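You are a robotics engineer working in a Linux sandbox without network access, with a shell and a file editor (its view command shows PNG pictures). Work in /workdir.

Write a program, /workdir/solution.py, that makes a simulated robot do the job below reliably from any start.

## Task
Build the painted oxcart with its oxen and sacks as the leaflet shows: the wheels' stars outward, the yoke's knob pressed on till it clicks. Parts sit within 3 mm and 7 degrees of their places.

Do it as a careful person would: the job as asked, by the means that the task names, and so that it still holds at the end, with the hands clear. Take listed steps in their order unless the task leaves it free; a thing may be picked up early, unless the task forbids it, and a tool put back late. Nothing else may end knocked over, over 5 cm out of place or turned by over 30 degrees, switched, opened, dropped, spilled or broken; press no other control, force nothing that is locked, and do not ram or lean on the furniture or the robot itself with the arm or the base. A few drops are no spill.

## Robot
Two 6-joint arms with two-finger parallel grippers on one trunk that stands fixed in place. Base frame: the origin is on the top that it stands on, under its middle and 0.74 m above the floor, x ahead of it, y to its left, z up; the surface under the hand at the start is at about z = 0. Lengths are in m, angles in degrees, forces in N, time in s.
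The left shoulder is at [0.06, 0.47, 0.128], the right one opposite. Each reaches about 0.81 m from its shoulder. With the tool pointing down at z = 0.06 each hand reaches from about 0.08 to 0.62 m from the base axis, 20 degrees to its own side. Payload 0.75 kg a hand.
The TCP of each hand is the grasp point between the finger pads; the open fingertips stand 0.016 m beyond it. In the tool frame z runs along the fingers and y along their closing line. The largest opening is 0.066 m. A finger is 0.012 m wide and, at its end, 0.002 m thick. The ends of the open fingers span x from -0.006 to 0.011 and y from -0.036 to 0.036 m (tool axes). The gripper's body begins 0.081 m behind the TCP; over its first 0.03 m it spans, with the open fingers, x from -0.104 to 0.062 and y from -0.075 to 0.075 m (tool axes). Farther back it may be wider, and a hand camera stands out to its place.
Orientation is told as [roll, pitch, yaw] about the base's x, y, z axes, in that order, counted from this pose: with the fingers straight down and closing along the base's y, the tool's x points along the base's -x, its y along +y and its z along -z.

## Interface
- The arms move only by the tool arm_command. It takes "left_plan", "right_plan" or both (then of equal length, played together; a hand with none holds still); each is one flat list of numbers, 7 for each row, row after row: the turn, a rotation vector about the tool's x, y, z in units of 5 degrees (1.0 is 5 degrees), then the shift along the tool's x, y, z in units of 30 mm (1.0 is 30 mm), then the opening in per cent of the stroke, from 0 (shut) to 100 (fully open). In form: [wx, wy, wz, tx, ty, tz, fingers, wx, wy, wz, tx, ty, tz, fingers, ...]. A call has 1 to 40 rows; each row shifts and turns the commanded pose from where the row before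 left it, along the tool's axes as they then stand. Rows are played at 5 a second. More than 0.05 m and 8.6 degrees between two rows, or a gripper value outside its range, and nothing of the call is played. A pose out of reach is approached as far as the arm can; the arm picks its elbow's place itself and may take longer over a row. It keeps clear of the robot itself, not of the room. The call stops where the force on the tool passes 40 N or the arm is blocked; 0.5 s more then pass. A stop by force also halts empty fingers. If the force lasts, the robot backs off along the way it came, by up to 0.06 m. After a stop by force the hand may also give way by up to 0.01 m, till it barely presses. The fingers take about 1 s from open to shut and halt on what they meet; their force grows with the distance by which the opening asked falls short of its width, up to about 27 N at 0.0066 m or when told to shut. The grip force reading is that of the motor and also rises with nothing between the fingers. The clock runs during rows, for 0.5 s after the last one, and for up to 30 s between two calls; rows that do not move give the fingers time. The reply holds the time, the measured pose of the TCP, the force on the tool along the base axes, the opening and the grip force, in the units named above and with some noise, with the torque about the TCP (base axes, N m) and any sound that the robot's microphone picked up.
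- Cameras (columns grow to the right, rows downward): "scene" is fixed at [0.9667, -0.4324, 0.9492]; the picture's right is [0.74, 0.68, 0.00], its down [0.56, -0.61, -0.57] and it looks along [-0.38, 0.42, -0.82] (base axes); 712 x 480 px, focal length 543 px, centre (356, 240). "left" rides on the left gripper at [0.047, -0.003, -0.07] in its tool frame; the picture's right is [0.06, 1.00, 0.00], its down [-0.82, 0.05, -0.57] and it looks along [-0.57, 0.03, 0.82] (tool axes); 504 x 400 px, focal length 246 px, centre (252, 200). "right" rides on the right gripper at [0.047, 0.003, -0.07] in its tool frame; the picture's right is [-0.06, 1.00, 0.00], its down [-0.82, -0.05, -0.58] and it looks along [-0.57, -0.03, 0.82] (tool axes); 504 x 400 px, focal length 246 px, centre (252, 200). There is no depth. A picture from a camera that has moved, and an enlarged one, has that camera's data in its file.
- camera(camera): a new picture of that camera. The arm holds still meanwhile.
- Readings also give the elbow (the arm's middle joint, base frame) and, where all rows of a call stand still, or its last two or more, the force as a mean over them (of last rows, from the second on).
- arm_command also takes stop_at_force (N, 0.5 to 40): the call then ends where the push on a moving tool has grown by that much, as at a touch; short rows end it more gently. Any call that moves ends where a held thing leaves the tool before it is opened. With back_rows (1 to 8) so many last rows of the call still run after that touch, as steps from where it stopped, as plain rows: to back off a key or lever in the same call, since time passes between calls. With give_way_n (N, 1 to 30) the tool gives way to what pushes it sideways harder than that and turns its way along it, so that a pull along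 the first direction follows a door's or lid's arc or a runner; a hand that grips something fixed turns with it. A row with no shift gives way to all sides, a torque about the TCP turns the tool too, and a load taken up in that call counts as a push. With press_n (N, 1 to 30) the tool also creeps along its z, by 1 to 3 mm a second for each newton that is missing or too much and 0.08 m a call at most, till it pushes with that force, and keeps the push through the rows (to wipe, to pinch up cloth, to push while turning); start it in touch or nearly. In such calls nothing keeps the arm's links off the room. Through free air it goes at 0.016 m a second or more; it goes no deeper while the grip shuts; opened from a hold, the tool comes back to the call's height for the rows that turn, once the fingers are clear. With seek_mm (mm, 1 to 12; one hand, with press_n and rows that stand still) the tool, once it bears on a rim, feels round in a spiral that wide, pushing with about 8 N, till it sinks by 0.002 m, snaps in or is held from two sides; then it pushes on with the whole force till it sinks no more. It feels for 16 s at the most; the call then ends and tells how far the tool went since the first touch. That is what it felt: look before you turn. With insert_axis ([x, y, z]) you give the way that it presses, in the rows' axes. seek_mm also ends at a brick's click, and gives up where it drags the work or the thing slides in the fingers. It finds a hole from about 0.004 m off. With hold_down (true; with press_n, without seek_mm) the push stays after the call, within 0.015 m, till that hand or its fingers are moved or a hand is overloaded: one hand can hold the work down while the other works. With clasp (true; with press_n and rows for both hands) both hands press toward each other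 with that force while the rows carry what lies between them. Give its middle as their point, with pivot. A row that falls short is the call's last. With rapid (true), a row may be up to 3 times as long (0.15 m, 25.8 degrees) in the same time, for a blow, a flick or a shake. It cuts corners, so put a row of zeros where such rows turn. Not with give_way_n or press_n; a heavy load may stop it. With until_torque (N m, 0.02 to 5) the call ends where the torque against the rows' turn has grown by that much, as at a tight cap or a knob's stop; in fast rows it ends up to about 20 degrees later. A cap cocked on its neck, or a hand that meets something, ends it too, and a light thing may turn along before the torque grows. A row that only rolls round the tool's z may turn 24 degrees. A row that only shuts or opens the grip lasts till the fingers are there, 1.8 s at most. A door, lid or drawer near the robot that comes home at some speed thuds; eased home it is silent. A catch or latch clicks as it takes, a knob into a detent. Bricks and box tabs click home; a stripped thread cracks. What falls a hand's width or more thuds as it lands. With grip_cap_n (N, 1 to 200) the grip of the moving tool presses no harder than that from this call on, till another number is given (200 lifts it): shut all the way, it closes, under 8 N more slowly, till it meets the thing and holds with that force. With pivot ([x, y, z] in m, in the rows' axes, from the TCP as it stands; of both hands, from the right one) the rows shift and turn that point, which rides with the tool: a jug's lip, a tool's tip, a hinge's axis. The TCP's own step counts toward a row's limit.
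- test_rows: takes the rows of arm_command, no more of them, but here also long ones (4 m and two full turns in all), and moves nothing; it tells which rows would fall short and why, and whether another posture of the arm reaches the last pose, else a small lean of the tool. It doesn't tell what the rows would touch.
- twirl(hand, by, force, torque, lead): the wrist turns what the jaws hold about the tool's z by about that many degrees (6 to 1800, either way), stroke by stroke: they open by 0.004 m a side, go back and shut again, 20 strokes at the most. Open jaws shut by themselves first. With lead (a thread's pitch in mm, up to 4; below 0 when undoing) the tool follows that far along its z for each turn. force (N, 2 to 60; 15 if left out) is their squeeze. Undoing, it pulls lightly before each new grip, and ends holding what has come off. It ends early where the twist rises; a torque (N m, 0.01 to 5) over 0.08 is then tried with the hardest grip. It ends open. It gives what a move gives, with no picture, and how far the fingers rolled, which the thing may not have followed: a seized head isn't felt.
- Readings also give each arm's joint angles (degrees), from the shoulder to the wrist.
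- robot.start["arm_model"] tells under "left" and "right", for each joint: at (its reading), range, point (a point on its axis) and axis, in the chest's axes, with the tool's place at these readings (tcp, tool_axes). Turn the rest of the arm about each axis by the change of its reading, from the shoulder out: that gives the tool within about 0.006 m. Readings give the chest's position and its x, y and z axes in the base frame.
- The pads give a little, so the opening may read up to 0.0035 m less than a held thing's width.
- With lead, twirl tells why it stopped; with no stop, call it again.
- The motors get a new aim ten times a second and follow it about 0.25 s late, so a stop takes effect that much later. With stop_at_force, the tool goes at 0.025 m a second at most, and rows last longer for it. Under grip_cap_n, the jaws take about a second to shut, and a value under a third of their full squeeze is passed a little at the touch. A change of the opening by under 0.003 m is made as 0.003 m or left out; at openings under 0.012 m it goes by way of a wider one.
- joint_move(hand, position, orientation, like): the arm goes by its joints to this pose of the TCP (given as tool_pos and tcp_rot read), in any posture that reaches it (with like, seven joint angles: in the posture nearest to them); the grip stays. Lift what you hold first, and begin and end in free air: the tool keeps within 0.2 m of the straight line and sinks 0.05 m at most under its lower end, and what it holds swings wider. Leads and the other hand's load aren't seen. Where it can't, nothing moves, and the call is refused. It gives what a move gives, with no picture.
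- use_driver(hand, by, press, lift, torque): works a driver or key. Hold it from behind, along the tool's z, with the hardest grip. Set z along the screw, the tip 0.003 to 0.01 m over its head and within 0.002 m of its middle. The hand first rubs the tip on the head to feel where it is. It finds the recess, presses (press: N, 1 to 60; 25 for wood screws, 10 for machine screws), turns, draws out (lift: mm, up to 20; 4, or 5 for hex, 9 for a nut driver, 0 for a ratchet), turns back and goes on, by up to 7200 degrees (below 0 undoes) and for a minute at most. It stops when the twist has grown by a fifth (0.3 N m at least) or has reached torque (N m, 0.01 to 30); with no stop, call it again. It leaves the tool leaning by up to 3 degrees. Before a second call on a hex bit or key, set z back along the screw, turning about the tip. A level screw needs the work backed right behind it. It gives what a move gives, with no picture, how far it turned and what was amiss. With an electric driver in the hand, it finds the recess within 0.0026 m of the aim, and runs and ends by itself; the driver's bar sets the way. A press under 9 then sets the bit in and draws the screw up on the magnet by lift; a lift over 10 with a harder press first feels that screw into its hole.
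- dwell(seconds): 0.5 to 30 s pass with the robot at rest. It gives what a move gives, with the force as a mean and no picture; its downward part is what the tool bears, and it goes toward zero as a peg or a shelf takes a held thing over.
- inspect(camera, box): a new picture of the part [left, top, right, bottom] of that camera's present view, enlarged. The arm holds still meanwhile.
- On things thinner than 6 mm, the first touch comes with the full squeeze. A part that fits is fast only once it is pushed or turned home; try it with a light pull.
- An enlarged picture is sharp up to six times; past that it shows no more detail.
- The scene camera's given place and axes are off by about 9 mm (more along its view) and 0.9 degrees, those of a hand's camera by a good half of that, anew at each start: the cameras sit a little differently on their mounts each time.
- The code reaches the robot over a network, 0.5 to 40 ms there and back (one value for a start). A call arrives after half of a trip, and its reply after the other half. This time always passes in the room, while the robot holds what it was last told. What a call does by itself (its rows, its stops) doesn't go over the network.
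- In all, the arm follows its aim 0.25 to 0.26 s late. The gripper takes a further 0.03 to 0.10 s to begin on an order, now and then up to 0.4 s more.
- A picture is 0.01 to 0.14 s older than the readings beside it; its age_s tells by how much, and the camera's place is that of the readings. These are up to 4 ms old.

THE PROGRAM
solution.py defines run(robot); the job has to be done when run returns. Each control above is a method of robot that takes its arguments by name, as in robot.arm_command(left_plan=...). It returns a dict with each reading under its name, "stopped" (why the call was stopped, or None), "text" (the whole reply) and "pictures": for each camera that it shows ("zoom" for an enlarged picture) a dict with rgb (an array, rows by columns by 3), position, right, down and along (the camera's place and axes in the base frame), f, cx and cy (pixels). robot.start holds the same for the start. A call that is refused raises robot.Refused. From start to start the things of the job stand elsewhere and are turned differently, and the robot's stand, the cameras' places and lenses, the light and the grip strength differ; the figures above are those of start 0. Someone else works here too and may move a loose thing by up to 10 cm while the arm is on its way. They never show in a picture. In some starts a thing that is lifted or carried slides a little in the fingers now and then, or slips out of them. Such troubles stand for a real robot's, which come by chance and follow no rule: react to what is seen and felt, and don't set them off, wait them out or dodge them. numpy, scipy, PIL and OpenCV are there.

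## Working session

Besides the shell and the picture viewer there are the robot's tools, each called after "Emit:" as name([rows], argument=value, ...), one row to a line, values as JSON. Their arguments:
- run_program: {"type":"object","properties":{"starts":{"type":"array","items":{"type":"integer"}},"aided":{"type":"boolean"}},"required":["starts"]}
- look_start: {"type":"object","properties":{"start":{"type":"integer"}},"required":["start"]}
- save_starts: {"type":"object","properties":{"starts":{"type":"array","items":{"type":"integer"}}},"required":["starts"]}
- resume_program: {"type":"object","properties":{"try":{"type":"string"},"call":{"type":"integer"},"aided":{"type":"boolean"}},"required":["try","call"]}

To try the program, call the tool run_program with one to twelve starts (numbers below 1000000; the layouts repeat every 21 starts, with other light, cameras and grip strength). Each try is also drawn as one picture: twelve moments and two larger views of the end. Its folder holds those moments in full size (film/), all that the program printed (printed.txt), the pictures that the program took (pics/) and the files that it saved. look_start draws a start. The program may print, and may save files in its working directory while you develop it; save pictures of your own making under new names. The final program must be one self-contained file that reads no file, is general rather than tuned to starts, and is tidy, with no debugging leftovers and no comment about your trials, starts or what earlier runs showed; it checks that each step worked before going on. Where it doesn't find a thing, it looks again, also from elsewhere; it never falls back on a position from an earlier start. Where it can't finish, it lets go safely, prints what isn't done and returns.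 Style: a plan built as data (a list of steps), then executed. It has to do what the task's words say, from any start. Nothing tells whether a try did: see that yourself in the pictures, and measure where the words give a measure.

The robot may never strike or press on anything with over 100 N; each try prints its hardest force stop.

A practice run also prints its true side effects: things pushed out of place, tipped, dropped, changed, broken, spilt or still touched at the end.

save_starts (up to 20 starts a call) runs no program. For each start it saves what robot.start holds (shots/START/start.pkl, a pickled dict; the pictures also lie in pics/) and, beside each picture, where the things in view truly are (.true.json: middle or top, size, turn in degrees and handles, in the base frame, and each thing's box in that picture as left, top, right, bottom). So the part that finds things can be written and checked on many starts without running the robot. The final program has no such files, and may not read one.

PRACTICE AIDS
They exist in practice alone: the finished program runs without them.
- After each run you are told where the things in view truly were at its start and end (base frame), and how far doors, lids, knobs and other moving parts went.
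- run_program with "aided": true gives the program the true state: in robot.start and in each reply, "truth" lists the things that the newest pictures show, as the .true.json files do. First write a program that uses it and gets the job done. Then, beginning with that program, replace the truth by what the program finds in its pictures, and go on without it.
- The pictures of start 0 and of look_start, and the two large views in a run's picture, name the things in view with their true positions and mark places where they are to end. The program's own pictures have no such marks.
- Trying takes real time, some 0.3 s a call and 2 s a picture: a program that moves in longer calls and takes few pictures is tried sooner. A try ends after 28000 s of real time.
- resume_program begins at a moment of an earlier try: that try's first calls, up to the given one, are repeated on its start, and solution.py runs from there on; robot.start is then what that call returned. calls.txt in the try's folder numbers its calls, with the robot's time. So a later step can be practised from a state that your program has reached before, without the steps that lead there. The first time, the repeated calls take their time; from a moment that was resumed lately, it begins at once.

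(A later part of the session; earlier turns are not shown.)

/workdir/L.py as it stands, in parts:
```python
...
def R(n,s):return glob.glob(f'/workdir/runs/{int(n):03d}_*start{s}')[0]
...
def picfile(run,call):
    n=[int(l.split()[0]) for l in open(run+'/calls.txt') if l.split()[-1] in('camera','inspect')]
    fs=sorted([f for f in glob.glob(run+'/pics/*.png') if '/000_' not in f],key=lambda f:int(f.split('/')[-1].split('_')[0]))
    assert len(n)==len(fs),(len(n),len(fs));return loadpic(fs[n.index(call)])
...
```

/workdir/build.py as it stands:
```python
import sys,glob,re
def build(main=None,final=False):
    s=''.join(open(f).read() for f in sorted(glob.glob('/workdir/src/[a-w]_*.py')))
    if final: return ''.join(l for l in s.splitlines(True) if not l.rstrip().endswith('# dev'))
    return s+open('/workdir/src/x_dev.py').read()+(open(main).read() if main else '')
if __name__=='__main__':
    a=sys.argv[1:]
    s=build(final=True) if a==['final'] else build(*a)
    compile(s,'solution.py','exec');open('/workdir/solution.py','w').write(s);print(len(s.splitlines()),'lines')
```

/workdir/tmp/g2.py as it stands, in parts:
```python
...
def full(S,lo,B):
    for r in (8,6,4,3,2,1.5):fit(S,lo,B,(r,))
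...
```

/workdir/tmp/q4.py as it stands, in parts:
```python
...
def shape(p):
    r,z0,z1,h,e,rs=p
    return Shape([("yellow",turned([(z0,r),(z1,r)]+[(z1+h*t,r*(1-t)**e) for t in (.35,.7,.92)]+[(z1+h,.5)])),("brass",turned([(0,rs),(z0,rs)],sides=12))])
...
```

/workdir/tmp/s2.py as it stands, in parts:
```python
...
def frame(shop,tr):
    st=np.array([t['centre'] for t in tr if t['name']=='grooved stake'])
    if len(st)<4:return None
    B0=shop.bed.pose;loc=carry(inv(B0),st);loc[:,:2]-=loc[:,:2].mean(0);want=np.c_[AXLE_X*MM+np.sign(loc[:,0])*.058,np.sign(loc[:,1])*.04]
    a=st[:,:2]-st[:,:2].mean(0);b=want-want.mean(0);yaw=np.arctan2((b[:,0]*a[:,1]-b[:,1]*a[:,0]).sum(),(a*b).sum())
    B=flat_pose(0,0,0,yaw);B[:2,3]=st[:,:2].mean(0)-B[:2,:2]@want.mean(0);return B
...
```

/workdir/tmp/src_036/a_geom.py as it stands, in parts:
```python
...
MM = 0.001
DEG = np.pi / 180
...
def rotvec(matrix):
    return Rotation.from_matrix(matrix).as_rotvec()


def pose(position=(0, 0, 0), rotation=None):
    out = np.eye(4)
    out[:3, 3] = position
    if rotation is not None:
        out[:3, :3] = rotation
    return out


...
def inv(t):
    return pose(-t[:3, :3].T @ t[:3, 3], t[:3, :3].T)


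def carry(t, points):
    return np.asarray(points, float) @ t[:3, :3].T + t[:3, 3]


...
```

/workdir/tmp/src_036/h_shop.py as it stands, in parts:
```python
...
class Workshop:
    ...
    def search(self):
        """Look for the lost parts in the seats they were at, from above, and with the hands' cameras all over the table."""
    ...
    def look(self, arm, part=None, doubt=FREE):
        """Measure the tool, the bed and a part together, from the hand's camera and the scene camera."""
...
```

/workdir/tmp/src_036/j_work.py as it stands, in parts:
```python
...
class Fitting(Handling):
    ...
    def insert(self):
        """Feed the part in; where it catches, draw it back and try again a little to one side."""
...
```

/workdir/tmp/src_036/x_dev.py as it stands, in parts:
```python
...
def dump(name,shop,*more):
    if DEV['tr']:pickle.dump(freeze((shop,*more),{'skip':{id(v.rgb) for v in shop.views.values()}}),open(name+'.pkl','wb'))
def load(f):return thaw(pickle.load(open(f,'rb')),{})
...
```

```bash
cd /workdir && W=220 ./G 36 26 1130 1200 | head -50; awk '$1>=1167 && $1<=1192' runs/036_start26/trace.txt | sed 's/  */ /g' | cut -c1-200
```

```text
[1131 1036] look114 right dtool [ 0.2 0.08 0. -0.17 -0.17 -0.44] share 0.78 0.81 gate 0.94/0.74
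[1131 1036] left at [ 0.46 0.34 -0.31 -0.16 1.4 0.19]
[1139 1036] ! push bed right [-75. 88. 10.] [-0.05 40. 0.02] 3.81 [ 0.62 0.22 -0.75] [-0.71 -0.26 -0.66]
[1142 1048] look115 right dtool [ 0.14 0.04 -0.13 -0.72 -0.15 0.55] share 0.63 0.81
[1147 1054] push 10.0 [ 2.33 6.62 -0.71] 39.76 [ 6.24 -52.22 -5.81]
[1149 1055] push 20.0 [ 6.42 10.97 0.27] 36.26 [ 6.97 -52.18 -3.28]
[1151 1057] push 30.0 [ 9.31 17.84 0.49] 32.23 [ 7.79 -51.89 -0.34]
[1153 1059] track bed [0.5 0.79] [ 2.41 -0.79 8.09]
[1153 1059] push 40.0 [10.6 26.85 0.96] 20.81 [ 10.21 -52.69 7.74]
[1155 1061] track bed [0.6 0.79] [ 0.39 -0.62 9.81]
[1155 1061] push 50.0 [11.54 37.03 0.77] 10.43 [ 10.6 -53.3 17.56]
[1157 1063] track bed [0.46 0.83] [-0.09 -0.2 6.03]
[1157 1063] push 56.22 [11.19 43.15 0.92] 4.53 [ 10.51 -53.5 23.59]
[1159 1064] push 59.48 [11.6 47.32 1.07] 3.24 [ 10.27 -53.95 25.22]
[1161 1066] track bed [0.46 0.74] [ 0.91 -0.54 5.56]
[1161 1066] push 62.1 [11. 51.22 0.84] -3.61 [ 11.18 -54.5 30.77]
[1167 1070] STEP GET rear gate L 3.88 z [ 0.15 -0.75 -0.64] x [ 0.06 -0.64 0.77]
[1172 1082] look116 left dtool [-0.01 0.17 -0.27 0.79 -0.65 -0.59] share 0.75 0.78 gate 0.88/0.90
[1177 1085] look117 left dtool [-0.11 0.07 0.08 0.3 0.26 0.48] share 0.77 0.79 gate 0.82/0.90
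[1180 1089] grasp miss [ 0.02 -0.83 -0.21] width 4.2 4.6
[1186 1093] track left tray [0.35 0.36 0.37] [ 1.86 -4.16 -6.73]
[1186 1093] TROUBLE the left tray has been moved
[1190 1093] track left tray [0.39 0.39 0.41] [-0.25 -1.47 -0.69]
[1191 1098] HEARD None ['heard: thud, thud']
[1192 1098] track left tray [0.01 0.04 0.03] [-5.01 -1.54 2.79]
[1194 1098] spot left tray scene 0.93
[1196 1098] ! lost sack
[1197 1098] ! lost knob
1168 right [ 258.59 -535.13 329.77] [-14.11 -25.41 5.2 -0.65 104.84 1.02] w 0.0 25.6 F [7.1, -1.4, 6.7] b [-0.1 0.57 0.03 0.24 0.05 -0.18] 
1169 left [360.24 256.79 110.18] [ -9.03 2.33 36.37 -65.76 57.41 -59.05] w 0.0188 0.1 F [1.9, 1.6, 4.0] b [-0.27 -0.18 0.29 0.7 0.06 -0.38] 
1173 left [361.24 250.89 96.25] [-10.05 4.21 37.19 -68.01 55.4 -56.36] w 0.0188 0.0 F [2.1, 1.9, 4.6] b [-0.22 -0.22 0.29 0.56 0.02 -0.3 ] 
1174 left [360.15 244.82 84.57] [-11.31 5.98 37.44 -69.27 53.92 -55.13] w 0.0188 0.1 F [2.1, 0.7, 4.1] b [-0.18 -0.22 0.33 0.19 -0.2 0.02] 
1178 left [359.89 240.55 72.63] [-11.99 8.17 37.73 -71.32 53.07 -52.72] w 0.0188 0.1 F [3.1, 0.7, 4.4] b [-0.22 -0.32 0.33 0.17 -0.37 -0.1 ] 
1179 left [359.39 237.58 67.46] [-12.42 9.2 37.71 -72.2 52.83 -51.21] w 0.0188 0.1 F [0.1, 1.7, 4.1] b [-0.23 -0.26 0.37 0.07 -0.45 -0.12] 
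1180 left [359.97 237.29 66.75] [-12.5 9.28 37.8 -72.59 52.53 -50.95] w 0.0042 33.1 F [0.3, 2.7, 5.8] b [-0.22 -0.23 0.37 0.08 -0.34 -0.05] 
1181 left [358.14 237.2 66.99] [-12.61 9.09 37.85 -72.01 52.66 -51.41] w 0.0042 33.1 F [5.5, -0.8, -11.9] b [-0.22 -0.23 0.37 0.08 -0.34 -0.05] 
1182 left [358.14 237.38 80.45] [-12.64 7.09 36.93 -69.39 53.71 -55.42] w 0.0042 32.6 F [-0.7, -1.7, -12.2] b [-0.27 0.11 0.52 -0.12 -0.46 0.34] 
1183 left [360.67 238.14 99.78] [-12.49 4.5 35.59 -66.83 54.92 -59.83] w 0.0042 32.9 F [4.8, -0.8, -12.2] b [-0.32 0.28 0.53 0.08 -0.46 0.26] 
1191 left [263.92 518.57 331.52] [ 14.33 -25.71 4.75 -0.54 105.75 -0.99] w 0.0039 32.9 F [2.1, 0.0, -6.4] b [-0.31 0.38 0.47 0.28 -0.53 0.08] 
```

```bash
cd /workdir && cat tmp/vh.py; cat L.py; ls runs/036_start26/ | head -20; ls runs/036_start26/pics | awk -F_ '$1>=1170 && $1<=1200' | head -40
```

```text
from L import *
o=[]
for a in sys.argv[2:]:
    s,k=a.split(':');shop,arm,P,marks,parts,tr=load(f'{R(sys.argv[1],s)}/look{int(k):03d}.pkl');col=[]
    for p in (P[2] if len(P)>2 else P[0],P[1]):
        im=overlay(p,shop.things+arm.fingers,shop.in_sight(),g=.6);h,w=im.shape[:2];im=im[:,(w-h)//2:(w+h)//2] if w>600 else im[40:360,92:412]
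        col.append(cv2.resize(im,(300,300),interpolation=cv2.INTER_AREA))
    im=np.vstack(col).copy();cv2.putText(im,a,(3,16),0,.6,(255,255,0),2);o.append(im)
cv2.imwrite('tmp/m1.png',np.hstack(o)[:,:,::-1])
import os;os.environ['OMP_NUM_THREADS']=os.environ['OPENBLAS_NUM_THREADS']='1'
import sys;sys.path.insert(0,'/workdir')
from dev import save,sheet,glob,json,loadpic
from build import build
open('/workdir/tmp/_all.py','w').write(build());exec(compile(build(),'/workdir/tmp/_all.py','exec'))
def R(n,s):return glob.glob(f'/workdir/runs/{int(n):03d}_*start{s}')[0]
def lookpic(run,k,which=(0,1,2,3),h=400):
    shop,arm,P,marks,parts,tr=load(f'{run}/look{int(k):03d}.pkl')
    o=[overlay(P[i],shop.things+arm.fingers,shop.in_sight()) for i in which if i<len(P)]
    return [i[40:440,104:608] if i.shape[0]==480 else i for i in o]
def wire(p,bodies,g=.55):
    im=(255*(p.rgb/255.)**g).astype(np.uint8)
    for b in bodies:
        for e in b.shape.edges:
            u=p.project(carry(b.pose,e[:6].reshape(2,3)))[0].round().astype(int);cv2.line(im,tuple(u[0].tolist()),tuple(u[1].tolist()),(0,255,255),1)
    return im
class Fake:
    def __init__(s,n):s.start=pickle.load(open(f'/workdir/shots/{n}/start.pkl','rb'))
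    def camera(s,camera):return s.start
    def inspect(s,camera,box):
        p=dict(s.start['pictures'][camera]);h,w=p['rgb'].shape[:2];k=w/(box[2]-box[0])
        p.update(rgb=cv2.warpAffine(np.asarray(p['rgb']),np.array([[k,0,(.5-box[0])*k-.5],[0,k,(.5-box[1])*k-.5]]),(w,h),flags=cv2.INTER_CUBIC),f=p['f']*k,cx=(p['cx']-box[0])*k,cy=(p['cy']-box[1])*k)
        q=shrunk(Picture(p,None),1.5/k);p.update(rgb=q.rgb,f=q.f,cx=q.centre[0]+.5,cy=q.centre[1]+.5);return {'pictures':{'zoom':p}}
def picfile(run,call):
    n=[int(l.split()[0]) for l in open(run+'/calls.txt') if l.split()[-1] in('camera','inspect')]
    fs=sorted([f for f in glob.glob(run+'/pics/*.png') if '/000_' not in f],key=lambda f:int(f.split('/')[-1].split('_')[0]))
    assert len(n)==len(fs),(len(n),len(fs));return loadpic(fs[n.index(call)])
def votes(P,b,bodies,k=2,box=None,g=.6):
    im=cv2.resize((255*(P.rgb/255.)**g).astype(np.uint8),None,fx=k,fy=k,interpolation=cv2.INTER_CUBIC)
    s=outline(P,b,bodies)
    if s is not None and len(s[0])>2:
        off,sure=find_edges(P,*s,1.5*MM);u,d=P.project(s[0]);noise=np.hypot(.5,.15*MM*P.f/d)
        for p,o,su,n in zip(((u+.5)*k-.5).round().astype(int),off,sure,noise):
            cv2.circle(im,tuple(p.tolist()),1,(0,255,0) if su>.1 and abs(o)<3*n else (255,0,255) if su>.1 else (0,0,255),-1)
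    if box:
        c=np.clip(P.project(b.middle)[0]*k,box,np.array(im.shape[1::-1])-box).astype(int);im=im[c[1]-box:c[1]+box,c[0]-box:c[0]+box]
    return im
at1013.pkl
at1062.pkl
at1085.pkl
at1139.pkl
at1167.pkl
at120.pkl
at1204.pkl
at1294.pkl
at1319.pkl
at1341.pkl
at1408.pkl
at1432.pkl
at1472.pkl
at1495.pkl
at1534.pkl
at1558.pkl
at160.pkl
at1601.pkl
at1625.pkl
at1648.pkl
1174_zoom.json
1174_zoom.png
1175_right.json
1175_right.png
1176_zoom.json
1176_zoom.png
1182_zoom.json
1182_zoom.png
1183_right.json
1183_right.png
1184_zoom.json
1184_zoom.png
1185_zoom.json
1185_zoom.png
1186_zoom.json
1186_zoom.png
1187_zoom.json
1187_zoom.png
1188_zoom.json
1188_zoom.png
1189_zoom.json
1189_zoom.png
1190_zoom.json
1190_zoom.png
1191_zoom.json
1191_zoom.png
1192_zoom.json
1192_zoom.png
1194_zoom.json
1194_zoom.png
1195_right.json
1195_right.png
1200_zoom.json
1200_zoom.png
```

```bash
cd /workdir && cat > tmp/vp.py <<'E'
from L import *
run=R(sys.argv[1],sys.argv[2]);o=[]
for c in sys.argv[3:]:
    p=picfile(run,int(c));im=(255*(np.asarray(p['rgb'])/255.)**.7).astype(np.uint8);im=cv2.resize(im,(int(im.shape[1]*300/im.shape[0]),300),interpolation=cv2.INTER_AREA);cv2.putText(im,c,(3,16),0,.6,(255,255,0),2);o.append(im)
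cv2.imwrite('tmp/m1.png',np.hstack(o)[:,:,::-1])
E
awk '$1>=1175 && $1<=1194' runs/036_start26/calls.txt | tr '\n' ';'; ./py tmp/vp.py 36 26 1175 1184 1194
```

```text
1175 1085.3 s inspect;1176 1085.4 s camera;1177 1085.4 s inspect;1178 1086.9 s arm_command;1179 1087.6 s arm_command;1180 1088.8 s arm_command;1181 1089.9 s arm_command;1182 1091.3 s arm_command;1183 1092.8 s arm_command;1184 1092.8 s inspect;1185 1092.9 s camera;1186 1092.9 s inspect;1187 1093.1 s inspect;1188 1093.1 s inspect;1189 1093.2 s inspect;1190 1093.2 s inspect;1191 1098.1 s arm_command;1192 1098.2 s inspect;1193 1098.3 s camera;1194 1098.6 s inspect;
```

View /workdir/tmp/m1.png

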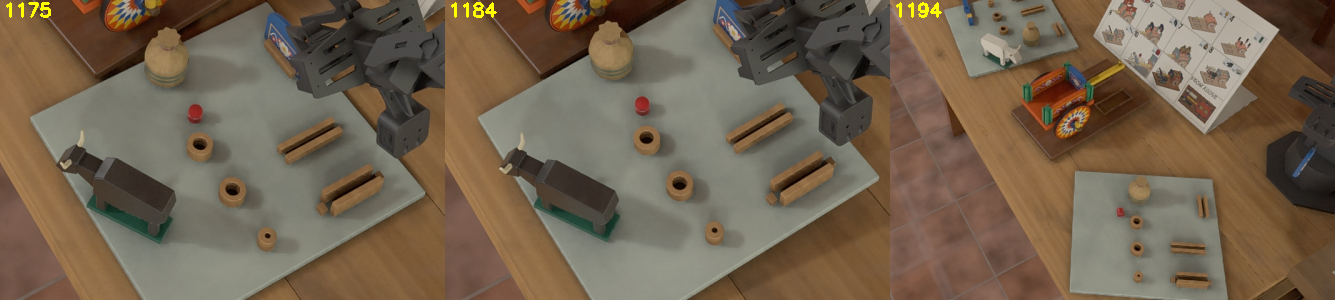

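```bash
cd /workdir && cat > tmp/pk.py <<'E'
import glob,re,numpy as np
for run in ('032','036'):
  for f in sorted(glob.glob(f'runs/{run}_*/out.txt')):
    L=open(f).read().splitlines();step=None
    for i,l in enumerate(L):
        if 'STEP' in l:step=l
        if 'grasp miss' in l and 'GET' in step and re.search('gate|side|wheel|stake',step):
            v=[np.array(x.split(),float) for x in re.findall(r'\[([^\]]*)\]',step)[1:3]]
            nx=[]
            for m in L[i+1:i+6]:
                if 'STEP' in m:break
                if 'track' in m:nx.append(re.sub(' +',' ',m))
                if 'look' in m:sh=float(re.search(r'share \S+ (\S+)',m)[1]);nx+=[f'share {sh}']*(sh<.68)
            if nx:print(f[5:17],re.sub(' +',' ',step)[:70],nx)
E
./py tmp/pk.py | cut -c1-200; W=200 ./G 36 34 1334 1360
```

```text
032_start2/o [515 455] STEP GET front left stake L 0.43 z [ 0.01 -0.34 -0.94] x [-0 ['[537 477] track left tray [0.69 0.69 0.69] [-0.03 0.05 0.03]', 'share 0.67']
032_start9/o [831 720] STEP GET left side L 2.84 z [ 0.51 -0.02 -0.86] x [0.86 0.11 ['share 0.66']
036_start26/ [990 894] STEP GET right side L 2.55 z [ 0.64 0. -0.77] x [0.77 0. 0.6 ['share 0.65']
036_start26/ [1167 1070] STEP GET rear gate L 3.88 z [ 0.15 -0.75 -0.64] x [ 0.06 - ['[1186 1093] track left tray [0.35 0.36 0.37] [ 1.86 -4.16 -6.73]', '[1190 1093] track left tray [0.39 0.39 0.41] [
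036_start34/ [1334 1205] STEP GET rear gate L 5.03 z [ 0.1 -0.76 -0.64] x [ 0.01 -0 ['[1353 1227] track left tray [0.14 0.39 0.4 ] [ 1.44 -6.79 -5.35]', '[1357 1227] track left tray [0.38 0.38 0.38] [
[1334 1205] STEP GET rear gate L 5.03 z [ 0.1 -0.76 -0.64] x [ 0.01 -0.64 0.77]
[1339 1217] look121 left dtool [-0.36 0.15 -0.01 0.56 0.23 1.21] share 0.9 0.91 gate 0.91/0.92
[1344 1219] look122 left dtool [ 0.07 -0.05 -0.09 -0.08 -0.17 -0.32] share 0.53 0.92 gate 0.93/0.89
[1347 1223] grasp miss [-0.44 0.68 0.41] width 4.4 4.6
[1350 1227] HEARD None ['heard: thud, thud']
[1353 1227] track left tray [0.14 0.39 0.4 ] [ 1.44 -6.79 -5.35]
[1353 1227] TROUBLE the left tray has been moved
[1357 1227] track left tray [0.38 0.38 0.38] [-0.05 0.13 0.1 ]
[1358 1232] HEARD None ['heard: thud']
[1359 1232] track left tray [0.03 0.02 0.01] [ 0.1 -1.35 1.24]
```

```bash
cd /workdir && W=420 ./T 36 29 31 33 39 | cut -c1-420
```

```text
== 036_start29 <pleaflet> <pleaflet> <pleaflet> <pbed>
285 L27 PUT left wheel STOP white ox R 3.16: 2.9 => 0d -0.8 0.5 2.5
647 L64 PUT front left stake R 0.81: 12.8 11.8 0.3 => 1d 0.3 -0.4 -0.1
902 L88 PUT rear right stake L 0.88: 11.3 10.9 11.1 -0.7 => 0d -0.2 -0.1 0.4
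1010 L98 PUT left side R 3.75: 7.5 10.0 51.2 3.6 => 3d 1.7 -0.4 5.0
1143 L111 PUT left side L 6.41: 2.1 => 2d 0.8 0.0 5.1
1191 L118 PUT left side L 6.72: 2.0 => 2d 1.7 0.9 3.6
1320 L133 PUT front gate R 1.02: 6.3 8.8 0.7 => 2d -0.0 -0.1 -0.6
1430 L143 PUT rear gate L 2.05: 47.2 50.2 50.1 0.1 => 0d 0.1 0.5 -0.6
1622 L161 PUT rear sack L 1.18: 0.6 0.4 -0.2 0.5 => 2d -1.3 -2.7 -0.8
1717 L171 PUT rear sack L 3.39: -0.1 -0.3 -0.1 => 1d -0.8 -1.6 0.1
1803 L180 PUT rear sack R 4.83: 0.8 0.5 => 1d -0.1 -0.2 0.9 <pbed>
1915 L189 PUT white ox R 1.44: 1.0 => 3d 2.1 0.3 3.6
1969 L196 PUT white ox L 3.57: 6.8 7.6 7.9 7.3 7.4 7.3 7.1 7.4 6.4 7.7 6.9 10.4 <2157 L210 TROUBLE the white ox doesn't go in>
2165 L210 PUT white ox STOP white ox L 5.43: 1.1 => 0d -0.1 1.2 1.2
2282 L224 PUT black ox STOP black ox L 7.94: 0.6 => 0d 2.2 -0.5 -0.1
2330 L231 PUT black ox L 4.94: 7.1 1.3 => 1d 0.0 -0.6 1.8
2483 L246 PUT knob L 0.23: 1.7 => 3d -0.0 -0.5 2.1
2531 L251 PRESS knob right 0.84 545.61: <2552 L253 HEARD None ['heard: snap']> <2552 L253 ! pressed 6 True [0.86 0.31 -2.14] [-6.7 -12. 11.1]> <pleaflet> <2605 L254 end 4469.83>
== 036_start31 <pleaflet> <pleaflet> <pbed> <pbed> <pbed>
1352 L133 PUT white ox STOP white ox R 7.3: 0.5 => 0d 0.3 1.3 1.5
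1399 L140 PUT white ox STOP white ox R 6.37: 0.8 => 0d 1.1 1.2 0.6
1449 L147 PUT white ox STOP white ox R 7.18: 0.6 => 1d -0.1 -0.4 0.0
1494 L154 PUT white ox STOP white ox R 6.38: 1.5 => 1d 0.7 0.6 1.5
1543 L161 PUT white ox STOP white ox R 7.32: 1.0 => 1d 0.8 0.3 0.8
1594 L168 PUT white ox STOP white ox R 7.02: 1.0 => 1d -1.3 -0.6 0.6
1699 L182 PUT black ox STOP black ox L 4.92: 0.3 => 2d -0.8 -0.5 -1.6
1750 L189 PUT black ox L 1.17: 5.0 4.3 4.7 3.1 4.6 6.7 3.1 1.8 => 1d -0.5 -0.1 0.3
1909 L203 PUT yoke R 6.45: 21.3 1.1 => 0d 0.0 0.8 0.0
2006 L211 PUT knob L 0.88: 0.8 => 2d -0.4 0.6 2.1
2052 L216 PRESS knob left 1.26 531.12: <2078 L218 HEARD None ['heard: snap']> <2078 L218 ! pressed 11 True [0.81 -1.09 -2.99] [-2.5 1. 29.8]>
2105 L221 PUT knob R 2.99: <2106 L221 ! journey miss 14.23 2.11 [0.2 0.84 0.27 -0.33 0.69 -0.73] [-0.43 0.74 -0.2> 0.6 => 3d -0.1 0.8 0.8
2150 L226 PRESS knob right 1.32 539.16: <2186 L228 HEARD stopped in row 1 (right hand): the force on the tool passed its limit> <2186 L228 TROUBLE the right arm was stopped: stopped in row 1 (right hand): the force>
2196 L228 PRESS knob left 3.0 517.41: <2231 L230 HEARD stopped in row 1 (left hand): the force on the tool passed its limit > <2231 L230 TROUBLE the left arm was stopped: stopped in row 1 (left hand): the force o>
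2241 L230 PRESS knob right 4.11 519.72: <2243 L230 ! journey miss 15.76 1.43 [0.1 -0.73 -0.92 -0.06 -0. 1.47] [-0.33 -0.18 -0.> <2290 L232 HEARD stopped in row 1 (right hand): the force on the tool passed its limit> <2290 L232 TROUBLE the right arm was stopped: stopped in row 1 (right hand): the force>
2300 L232 PRESS knob left 5.73 552.07: <2301 L232 ! journey miss 12.38 2.34 [-2.08 0.16 2.26 1.89 -1.42 -2.94] [-0.29 -0.75 -> <2302 L232 ! journey miss 18.56 1.45 [0.43 -0.11 -2.4 0.17 0.47 -1.47] [0.22 -0.07 -0.> <2332 L234 HEARD stopped in row 1 (left hand): the force on the tool passed its limit > <2332 L234 TROUBLE the left arm was stopped: stopped in row 1 (left hand): the force o> <pbed> <2379 L235 ! lost knob
== 036_start33 <pleaflet> <pleaflet> <pbed> <201 L21 ! lost sack> <pbed> <237 L23 ! lost sack> <pbed> <282 L25 ! lost sack> <pbed> <369 L30 ! lost sack>
1305 L127 PUT front sack L 1.64: 1.4 1.0 1.8 1.2 1.4 => 1d 0.7 -2.9 0.3
1554 L153 PUT white ox STOP white ox R 6.46: 0.4 => 1d -0.0 0.9 0.5
1601 L160 PUT white ox R 3.11: 4.3 8.6 5.1 12.5 13.2 12.9 13.6 12.8 12.7 12.4 <1708 L172 HEARD stopped in row 4 (right hand): the force on the tool passed its limit> <1708 L172 TROUBLE the right arm was stopped: stopped in row 4 (right hand): the force>
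1714 L172 PUT white ox STOP white ox R 7.36: <1715 L172 ! journey miss 23.58 2.99 [0.5 1.94 1.03 -0.26 -0.29 -0.3 ] [-0.62 -1.84 -0> 0.2 => 1d -2.0 1.9 0.1
1761 L179 PUT white ox R 2.15: 5.4 5.8 3.7 2.3 => 1d 0.2 -0.9 1.5
1857 L189 PUT black ox STOP black ox L 4.32: -0.3 => 0d 1.5 -0.9 -0.3
1906 L196 PUT black ox L 0.87: 1.5 => 1d 1.0 -2.2 0.7
2042 L211 PUT knob L 2.33: 7.6 2.5 => 2d 0.7 0.2 2.5
2101 L217 PRESS knob right 1.35 539.29: <2123 L219 HEARD None ['heard: snap']> <2123 L219 ! pressed 7 True [-0.5 -0.27 -2.21] [-2.5 -2.9 21.2]> <pleaflet> <2174 L220 end 3609.41>
== 036_start39 <pleaflet> <pleaflet> <pleaflet> <pleaflet> <pleaflet> <pbed> <pbed> <pbed>
617 L55 PUT right linchpin R 1.3: 0.3 => 4d -0.6 -0.3 2.6
1491 L152 PUT white ox STOP white ox R 6.31: 0.2 => 1d 1.0 1.6 0.3
1538 L159 PUT white ox R 1.8: <1539 L159 HEARD stopped in row 17 (right hand): the held thing left the tool; the com> <1539 L159 TROUBLE the right arm was stopped: stopped in row 17 (right hand): the held> <1539 L159 ! lost white ox>
1583 L163 PUT white ox R 1.98: 1.5 2.8 7.0 7.0 6.9 7.2 6.9 7.0 7.1 6.9 6.8 4.8 <1753 L177 TROUBLE the white ox doesn't go in>
1759 L177 PUT white ox R 6.59: 6.9 6.9 6.9 7.0 7.0 4.8 7.1 7.1 5.9 6.8 6.9 7.0 <1918 L191 TROUBLE the white ox doesn't go in>
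1924 L191 PUT white ox STOP white ox R 7.19: 0.9 => 0d -0.6 -0.3 0.6
1973 L198 PUT white ox R 5.02: 1.5 1.4 6.1 4.7 7.2 7.7 7.1 7.1 4.2 1.2 => 0d -0.8 -0.4 -0.1
2157 L214 PUT black ox STOP black ox L 5.46: 0.4 => 0d 1.9 -0.6 1.2
2206 L221 PUT black ox STOP black ox L 5.2: -0.1 => 0d 0.3 -0.7 -0.1
2253 L228 PUT black ox L 1.54: 5.2 5.7 2.6 5.8 4.0 3.4 5.4 4.7 5.7 0.5 => 0d -0.5 0.2 0.2
2509 L252 PUT knob L 2.34: 1.9 => 1d 0.2 0.9 2.2
2553 L257 PRESS knob right 1.26 531.81: <2572 L259 HEARD None ['heard: snap']> <2572 L259 ! pressed 4 True [-0.3 0.1 -1.01] [6.8 4.4 16. ]> <2590 L260 ! sack [-102.36 0.65 92.18]> <pleaflet> <pleaflet> <pleaflet> <2652 L263 HEARD stopped in row 12 (left hand): the force on the tool passed its limit> <2652 L263 TROUBLE the left arm was stopped: stopped in row 12 (left hand): the force > <pleaflet> <pleaflet> <2697 L26
```

```bash
cd /workdir; cat tmp/s4.py; cat tmp/s2.py | head -20
```

```text
import sys;sys.path.insert(0,'tmp')
from s2 import *
for s in sys.argv[2:]:
  first=True
  for f in sorted(glob.glob(R(sys.argv[1],s)+'/look*.pkl'))[120:185]:
    shop,arm,P,marks,parts,tr=load(f)
    if not parts or parts[0].kind!='white ox':continue
    B=frame(shop,tr);t=[t for t in tr if t['name']=='white ox']
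    if B is None or not t:continue
    t=t[0];c=carry(inv(B),t['centre'])/MM
    if norm(c-[88,-40,57])>16:continue
    L=inv(shop.bed.pose)@parts[0].pose;T=inv(shop.bed.pose)@arm.tool.pose
    if first:print('tool z',T[:3,2],'x',T[:3,0],'pinch',carry(T,PINCH)/MM);first=False
    print(s,f[-7:-4],'H' if arm.held else '-',(c-[88,-40,57]).round(1),round(wrap(4*(t['yaw']*DEG-yaw_of(B)))/4/DEG),t['tilt'],'|',(carry(L,parts[0].shape.middle)/MM-[89.2,-40,56.5]).round(1),(rotvec(L[:3,:3])/DEG).round(1),'room',(room_for(arm.tool.pose[None],arm.width,shop.around(parts[0]))/MM).round(1))
from L import *
def frame(shop,tr):
    st=np.array([t['centre'] for t in tr if t['name']=='grooved stake'])
    if len(st)<4:return None
    B0=shop.bed.pose;loc=carry(inv(B0),st);loc[:,:2]-=loc[:,:2].mean(0);want=np.c_[AXLE_X*MM+np.sign(loc[:,0])*.058,np.sign(loc[:,1])*.04]
    a=st[:,:2]-st[:,:2].mean(0);b=want-want.mean(0);yaw=np.arctan2((b[:,0]*a[:,1]-b[:,1]*a[:,0]).sum(),(a*b).sum())
    B=flat_pose(0,0,0,yaw);B[:2,3]=st[:,:2].mean(0)-B[:2,:2]@want.mean(0);return B
if __name__=='__main__':
 for s in sys.argv[2:]:
  last=''
  for f in sorted(glob.glob(R(sys.argv[1],s)+'/look*.pkl'))[90:]:
    shop,arm,P,marks,parts,tr=load(f)
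    if not tr:continue
    B=frame(shop,tr)
    if B is None:continue
    sk=[carry(inv(B),t['centre'])/MM for t in tr if 'sack' in t['name']];sk=sorted([p for p in sk if abs(p[1])<30],key=lambda p:p[0])
    if not sk:continue
    o=' '.join(str(p.round()) for p in sk)
    mine=parts and parts[0].kind=='sack'
    if mine:o+=f' believed {(carry(inv(shop.bed.pose),parts[0].middle)/MM).round(1)} {"held" if arm.held else ""}'
```

```bash
cd /workdir && W=200 ./G 36 39 1583 2080 'try|STEP|left at' | head -50
```

```text
[1583 1405] STEP PUT white ox R 1.98 z [ 0.33 0.21 -0.92] x [-0.94 0.06 -0.33]
[1610 1430] try 1 1.46 [0.76 2.32 0.01] [ 1.4 -0.45 0.82] in hand [-2.88 0.48 0.41 -0.55 2.99 0.38]
[1629 1448] try 2 2.84 [1.02 2.53 0.01] [ 0.84 -0.33 0.02] in hand [-3.25 0.48 0.5 -0.77 3.4 0.56]
[1640 1456] try 3 7.03 [1.43 1.11 0. ] [ 0.44 -0.28 -0.01] in hand [-3.48 0.45 0.55 -0.86 3.66 0.59]
[1654 1467] try 4 7.0 [1.08 0.89 0. ] [ 0.2 -0.33 -0.02] in hand [-3.57 0.58 0.52 -0.7 3.74 0.52]
[1669 1479] try 5 6.87 [ 2.12 -0.33 -0.01] [ 0.07 -0.25 0.19] in hand [-3.36 0.99 0.42 -0.36 3.46 0.22]
[1683 1490] try 6 7.22 [0.58 1.16 0. ] [ 0.4 0.13 -0.1 ] in hand [-3.58 1.16 0.53 -0.23 3.72 0.11]
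[1692 1499] try 7 6.93 [-0.15 0.46 0. ] [ 0.15 -0.18 0.08] in hand [-3.51 1.17 0.48 -0.22 3.63 0.08]
[1702 1507] try 8 7.01 [ 2.13 0.32 -0. ] [ 0.14 -0.37 0.13] in hand [-3.63 1.09 0.51 -0.36 3.8 0.28]
[1713 1515] try 9 7.06 [-0.17 1.19 0. ] [ 0.14 0.01 -0.04] in hand [-3.74 1.12 0.55 -0.3 3.91 0.11]
[1724 1524] try 10 6.94 [ 0.99 -0.92 -0.01] [-0.03 -0.24 0.28] in hand [-3.59 1.4 0.46 -0.11 3.72 0.03]
[1732 1530] try 11 6.84 [ 1.67 0.9 -0. ] [-0.06 -0.29 0.09] in hand [-3.43 1.6 0.4 0.24 3.5 -0.17]
[1751 1546] try 12 4.82 [-2.59 2.08 0.01] [1.14 2.04 0.84] in hand [-4.31 4.31 0.51 2.78 4.39 -1.66]
[1759 1554] STEP PUT white ox R 6.59 z [ 0.4 0.13 -0.91] x [-0.91 0.06 -0.4 ]
[1777 1572] try 1 6.86 [ 1.64 0.73 -0. ] [-0.18 -0.24 -0. ] in hand [ 0.49 0.49 0.07 0.26 -0.46 -0.27]
[1791 1583] try 2 6.87 [ 1.89 0.98 -0. ] [-0.06 -0.28 0.02] in hand [ 0.84 0.76 -0.05 0.51 -0.81 -0.49]
[1801 1591] try 3 6.9 [ 2.21 0.44 -0. ] [-0.07 -0.22 0.23] in hand [ 0.95 1.13 -0.07 0.73 -0.92 -0.63]
[1814 1601] try 4 7.02 [-0.78 0.64 0. ] [ 0.12 -0.13 -0.15] in hand [ 0.99 1.03 -0.12 0.86 -0.99 -0.78]
[1823 1609] try 5 7.01 [ 1.94 -0.65 -0.01] [ 0.2 -0.2 0.12] in hand [ 0.93 0.97 -0.08 0.7 -0.91 -0.67]
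[1838 1620] try 6 4.84 [-0.95 2.89 0.01] [1.1 1.87 0.88] in hand [ 0.11 3.22 -0.03 2.7 -0.13 -2.05]
[1849 1630] try 7 7.06 [-0.48 0.29 0. ] [-0.03 -0.08 0.17] in hand [ 0.29 3.42 -0.09 3.02 -0.37 -2.21]
[1862 1642] try 8 7.12 [ 1.74 0.61 -0. ] [ 0.33 -0.16 -0.08] in hand [ 0.26 3.44 -0.02 2.98 -0.32 -2.19]
[1878 1654] try 9 5.91 [-0.01 2.22 0.01] [0.63 0.69 0.12] in hand [-0.1 4.74 0.02 4.2 0.04 -3.05]
[1891 1667] try 10 6.85 [ 1.28 -0.62 -0.01] [-0.33 -0.39 0.12] in hand [ 0.56 5. 0.04 4.24 -0.56 -3.24]
[1904 1677] try 11 6.91 [ 1.96 0.53 -0. ] [-0.39 -0.43 0.39] in hand [ 0.84 5.15 0.05 4.44 -0.83 -3.48]
[1916 1686] try 12 6.97 [-0.31 0.82 0. ] [-0.15 -0.44 0.23] in hand [ 0.91 5.1 0.02 4.42 -0.92 -3.48]
[1924 1694] STEP PUT white ox STOP white ox R 7.19 z [ 0.37 0.31 -0.87] x [-0.67 -0.57 -0.49]
[1942 1714] try 1 0.93 [0.06 0.11 0. ] [-0.06 0.27 -0.03] in hand [ 1.27 0.93 0.09 0.75 -1.5 -1.14]
[1950 1721] left at [-0.05 0.34 0.15 -0.56 -0.27 0.56]
[1954 1721] STEP GET white ox R 4.4 z [ 0.17 0.24 -0.95] x [-0.99 0.03 -0.17]
[1973 1737] STEP PUT white ox R 5.02 z [ 0.17 0.21 -0.96] x [-0.99 0.02 -0.17]
[1995 1757] try 1 1.53 [0.94 2.09 0.01] [ 1.58 -0.03 0.45] in hand [-2.19 -0. 0.22 -0.09 2.68 0.97]
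[2009 1768] try 2 1.4 [0.77 2.21 0.01] [0.75 0.13 0.57] in hand [-2.79 0.24 0.2 -0.5 3.44 0.89]
[2025 1782] try 3 6.08 [0.57 1.07 0. ] [0.41 0.85 0.08] in hand [-2.73 1.36 0.08 1.34 3.43 1.46]
[2039 1794] try 4 4.71 [-0.39 1.71 0.01] [0.37 2.19 0.71] in hand [-2.72 4.34 0. 4.65 3.45 2.46]
[2053 1806] try 5 7.18 [ 1.8 -0.13 -0. ] [ 0.14 0.14 -0.35] in hand [-2.48 4.79 0.36 4.66 3.15 2.28]
[2063 1816] try 6 7.65 [0.44 1.34 0. ] [ 0.25 -0.42 0.16] in hand [-2.67 4.61 0.35 4.63 3.22 2.22]
[2076 1828] try 7 7.1 [-0.75 0.24 0. ] [0.08 0.06 0.02] in hand [-2.7 4.9 0.31 4.98 3.23 2.26]
```

```bash
cd /workdir && cat > tmp/o1.py <<'E'
import sys;sys.path.insert(0,'tmp')
from s2 import *
import re
rows=[]
for run in ('032','036'):
  for d in sorted(glob.glob(f'runs/{run}_*')):
    L=open(d+'/out.txt').read().splitlines();step='';n=0
    for l in L:
        if 'STEP' in l:step=l
        m=re.search(r'look(\d+)',l)
        if m:n=int(m[1])
        if re.search(r'PUT (white|black) ox  ',step) and ('] try' in l or 'left at' in l):
            shop,arm,P,marks,parts,tr=load(f'{d}/look{n:03d}.pkl');o=parts[0];Lp=inv(shop.bed.pose)@o.pose;s=1 if o.kind[0]=='b' else -1
            t=[t for t in tr if t['name']=='white ox'] if s<0 else [];B=frame(shop,tr) if tr else None
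            tc=carry(inv(B),t[0]['centre'])/MM-[88,-40,57] if t and B is not None else np.full(3,np.nan)
            rows.append((d[5:],o.kind[0],n,'left at' in l,shop.bed.pose[0,0]>0,Lp[:3,3]/MM-[86.6,40*s,16],rotvec(Lp[:3,:3])/DEG,tc,(inv(shop.bed.pose)@arm.tool.pose)))
pickle.dump(rows,open('tmp/o1.pkl','wb'))
E
time ./py tmp/o1.py; cat > tmp/o2.py <<'E'
import pickle,numpy as np
np.set_printoptions(precision=1,suppress=True,linewidth=200)
rows=pickle.load(open('tmp/o1.pkl','rb'))
for k in 'wb':
  first=None;n=0
  for r in rows:
    if r[1]!=k:continue
    if first is None or first[0]!=r[0]:first=r;n=0
    if r[3]:print(r[0],k,'F' if r[4] else 'R','tries',n,'first',first[5],first[6],'T',first[7],'| left',r[5],r[6],'T',r[7]);first=None
    n+=1
E
./py tmp/o2.py
```

```text
032_start1 w F tries 2 first [ 0.9 -0.7  8.8] [ 4.5 -0.   0.6] T [ 0.9 -5.4  7. ] | left [0.  0.9 1.8] [0.1 0.5 0.2] T [-0.  -0.1  0. ]
032_start14 w R tries 3 first [-0.2  0.4  6.6] [ 0.3 -1.3  0.2] T [-0.8  0.1  5. ] | left [ 0.1 -0.1  1.1] [ 0.  -0.7  0.2] T [ 0.  -1.1  0. ]
032_start15 w F tries 3 first [ 2.7  2.5 34.2] [10.4 -0.7 -0.1] T [ 2.2 -4.7 32. ] | left [-0.2 -0.3  1.4] [-0.4  0.3  0.2] T [-0.1 -0.2  0. ]
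032_start16 w F tries 1 first [1.2 0.6 4.3] [ 9.3 -0.4  0.4] T [ 0.2 -4.8  3. ] | left [-0.2  0.7  4.7] [11.   0.9  1. ] T [ 0.1 -5.8  2. ]
032_start16 w F tries 1 first [-0.2 -1.   3.2] [ 8.4 -0.4 -0.1] T [ 0.1 -5.8  1. ] | left [-0.1 -0.1  0.6] [-0.6 -0.4  0.2] T [0.5 1.2 0. ]
032_start17 w F tries 1 first [0.5 0.7 4.1] [ 9.2 -0.3  0.1] T [-0.3 -6.7  2. ] | left [-0.2 -0.3  0.6] [-1.1  0.4 -0.5] T [-0.2  0.3  0. ]
032_start19 w F tries 5 first [-1.1  0.5  7.4] [9.9 1.9 1.6] T [-1.4 -6.   5. ] | left [ 0.4 -0.4  1.7] [-0.7  0.7  0.4] T [0.1 0.1 0. ]
032_start2 w F tries 16 first [ 2.3 -0.9 10.3] [ 7.4 -0.4  0.2] T [ 2.4 -6.7  7. ] | left [-0.5 -1.   0.9] [-1.7  0.1 -0.1] T [0.1 0.  0. ]
032_start20 w F tries 3 first [0.6 1.4 4.1] [10.3  0.1  0.3] T [ 0.8 -6.4  2. ] | left [-0.9  0.1  0.2] [-1.1  0.4 -0.2] T [-0.1  0.5  0. ]
032_start9 w F tries 1 first [0.7 1.2 3.9] [10.1 -0.4  0.6] T [-1.2 -6.7  2. ] | left [-0.2  1.1  1.4] [ 0.1  0.1 -0.1] T [-0.3  0.3  0. ]
036_start21 w F tries 1 first [-0.   1.   3.5] [9.4 0.2 0.1] T [-0.1 -5.8  1. ] | left [-0.5 -0.1  0.7] [-0.8  0.   0.6] T [0.  0.2 0. ]
036_start24 w F tries 1 first [0.2 1.  2.9] [ 9.5  0.2 -0.3] T [ 0.4 -5.8  1. ] | left [ 0.2 -0.9  0.9] [-1.6 -0.   0.3] T [0.9 0.3 0. ]
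036_start26 w R tries 7 first [-1.  -0.2  5.5] [ 8.9 -0.6 -0.5] T [ 1.1 -5.9  3. ] | left [-0.7  0.4  0.5] [-0.1 -0.5 -0.2] T [-0.5  0.6 -0. ]
036_start28 w F tries 1 first [-1.4  0.1  5.1] [-9.2  3.5  0.1] T [1.3 5.6 3. ] | left [-1.   0.6  2.7] [0.1 3.4 0. ] T [ 1.2 -0.4  1. ]
036_start29 w R tries 1 first [0.1 0.  1. ] [ 0.1 -1.2 -0.4] T [ 1.7 -0.2  0. ] | left [2.1 0.3 3.6] [ 0.2 -3.3 -0.2] T [ 1.7 -0.2  0. ]
036_start29 w R tries 13 first [ 3.6 -1.3  8. ] [ 2.9 -3.9 -0.2] T [ 5.2 -3.   5. ] | left [ 0.6 -0.1  1.9] [-0.5 -1.6 -0.5] T [ 1.8 -1.1 -0. ]
036_start30 w F tries 3 first [-0.1  2.3  5. ] [10.2  0.4  0.3] T [ 0.5 -4.   3. ] | left [-0.7 -0.2  1.1] [-0.   0.6  1. ] T [-0.5  0.   0. ]
036_start31 w F tries 1 first [0.3 0.9 3.7] [9.8 0.1 0. ] T [ 0. -7.  1.] | left [-0.5 -0.1  0.6] [-0.6  0.2  0.5] T [0. 0. 0.]
036_start32 w F tries 1 first [0.  1.  3.7] [ 9.4 -0.3  0.4] T [-0.4 -6.9  1. ] | left [-0.1  1.   0.8] [ 0.1  0.4 -0. ] T [0.7 0.3 0. ]
036_start33 w F tries 14 first [1.2 2.2 6.5] [10.4 -0.2  0.8] T [ 0.1 -3.4  3. ] | left [ 0.2 -0.9  1.5] [-0.5  0.2  1. ] T [ 0.  -0.7  0. ]
036_start34 w R tries 1 first [0.  0.5 2.2] [ 9.1 -0.1 -0.1] T [ 0.4 -6.   2. ] | left [0.2 0.6 0.3] [-0.3 -0.4 -0.1] T [0.3 1.2 0. ]
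036_start36 w F tries 3 first [-0.2 -1.8  9.7] [ 8.  -0.6 -0.1] T [-1.1 -8.4  7. ] | left [-0.6 -0.4  0.3] [-1.2  0.4 -0. ] T [0.5 0.9 0. ]
036_start39 w F tries 34 first [0.8 2.1 3.7] [10.4 -0.4  0.9] T [ 0.2 -5.4  1. ] | left [-0.8 -0.4 -0.1] [-0.5  0.2  0.4] T [0.1 0.6 0. ]
032_start1 b F tries 15 first [-1.1 -1.6  7.8] [-10.4   2.1  -1.9] T [nan nan nan] | left [-0.3 -0.2  1.6] [0.1 0.4 0. ] T [nan nan nan]
032_start14 b R tries 9 first [0.4 0.1 7.1] [-4.1 -1.3  0.4] T [nan nan nan] | left [-0.6 -0.6 -0. ] [-0.3 -0.3  0.2] T [nan nan nan]
032_start15 b F tries 3 first [ 0.9 -1.   9.2] [-9.3 -0.  -0.2] T [nan nan nan] | left [ 0.1 -1.5  0.1] [-0.3 -0.1  0.1] T [nan nan nan]
032_start16 b F tries 5 first [ 2.  -1.5  6.4] [-6.3 -2.  -0.2] T [nan nan nan] | left [ 1.1 -2.   3.6] [-11.   -0.8  -1.2] T [nan nan nan]
032_start16 b F tries 1 first [ 0.5 -1.2  3.4] [-10.   -0.2  -0.5] T [nan nan nan] | left [-1.1  0.7  0.1] [1.1 0.7 0.2] T [nan nan nan]
032_start17 b F tries 1 first [0.4 0.5 2.9] [-9.9  0.3 -0.4] T [nan nan nan] | left [ 0.3 -0.3  0.4] [-0.1  0.4 -0.4] T [nan nan nan]
032_start19 b F tries 1 first [ 0.6 -0.9  2.4] [-5.4 -0.   0.2] T [nan nan nan] | left [ 0.1 -1.4  0.3] [-0.3  0.6 -0.2] T [nan nan nan]
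032_start2 b F tries 2 first [-0.3 -1.8  6.7] [-6.9  2.  -1.7] T [nan nan nan] | left [-0.9 -1.4 -0.4] [-1.2  0.7 -0.5] T [nan nan nan]
032_start20 b F tries 10 first [-3.1 -2.   7.6] [-11.    4.1  -2.3] T [nan nan nan] | left [1.4 1.5 2.3] [-0.3  0.1  0.1] T [nan nan nan]
032_start9 b F tries 6 first [-0.1 -1.5  7.5] [-10.1   2.2  -1.1] T [nan nan nan] | left [-1.1 -0.6  1. ] [-0.1 -0.   0.1] T [nan nan nan]
036_start21 b F tries 1 first [-0.2 -0.4  3.2] [-9.3  0.1 -0.2] T [nan nan nan] | left [-0.9 -0.5  0.5] [-0.1  0.4 -0.8] T [nan nan nan]
036_start24 b F tries 1 first [ 0.2 -0.5  3.5] [-9.4  0.6 -0.3] T [nan nan nan] | left [-1.3 -1.9  3.6] [-12.2   0.9  -0.3] T [nan nan nan]
036_start28 b F tries 2 first [ 5.2 -2.2  8.9] [-11.5  -3.6   0.1] T [nan nan nan] | left [-0.9 -0.7  1.6] [-11.    0.6   0.1] T [nan nan nan]
036_start28 b F tries 1 first [ 0.  -1.   4.6] [-10.    0.4  -0.3] T [nan nan nan] | left [ 0.4 -1.3  5.6] [-12.    0.   -0.2] T [nan nan nan]
036_start28 b F tries 13 first [1.1 1.5 4.2] [-9.3 -0.4  0.1] T [nan nan nan] | left [-0.6 -2.   2. ] [-11.5   0.4  -0.7] T [nan nan nan]
036_start28 b F tries 7 first [-0.7  0.5  8.3] [-8.   2.8 -0.5] T [nan nan nan] | left [-0.8 -0.1  0.1] [-0.   0.4 -0.8] T [nan nan nan]
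036_start29 b R tries 2 first [0.3 2.6 7.1] [1.8 0.  0. ] T [nan nan nan] | left [ 0.  -0.6  1.8] [-0.6 -1.1 -0.2] T [nan nan nan]
036_start30 b F tries 8 first [ 1.5 -0.9  3.4] [-9.7 -0.3 -0.3] T [nan nan nan] | left [-0.3 -1.2  0.1] [-0.4 -0.2 -0.3] T [nan nan nan]
036_start31 b F tries 8 first [-0.5  0.2  7.2] [-9.7  2.2 -0.8] T [nan nan nan] | left [-0.5 -0.1  0.3] [-0.6  0.6 -0.2] T [nan nan nan]
036_start32 b F tries 1 first [-0.9  0.5  2.8] [-8.5  0.2  0.1] T [nan nan nan] | left [-1.8 -1.1 -0.7] [ 0.1  0.6 -0.4] T [nan nan nan]
036_start33 b F tries 1 first [-0.4 -1.1  2.7] [-5.1  0.7 -0.3] T [nan nan nan] | left [ 1.  -2.2  0.7] [-0.6 -0.5 -0.5] T [nan nan nan]
036_start36 b F tries 2 first [ 1.  -0.3  5.4] [-10.9  -0.1  -0.2] T [nan nan nan] | left [-0.5 -0.   0.9] [ 0.   0.  -0.5] T [nan nan nan]
036_start39 b F tries 10 first [ 2.4 -1.7  7.4] [-9.8 -1.8 -0. ] T [nan nan nan] | left [-0.5  0.2  0.2] [ 0.2 -0.4 -0.4] T [nan nan nan]
real	0m2.474s
user	0m2.187s
sys	0m0.205s
```

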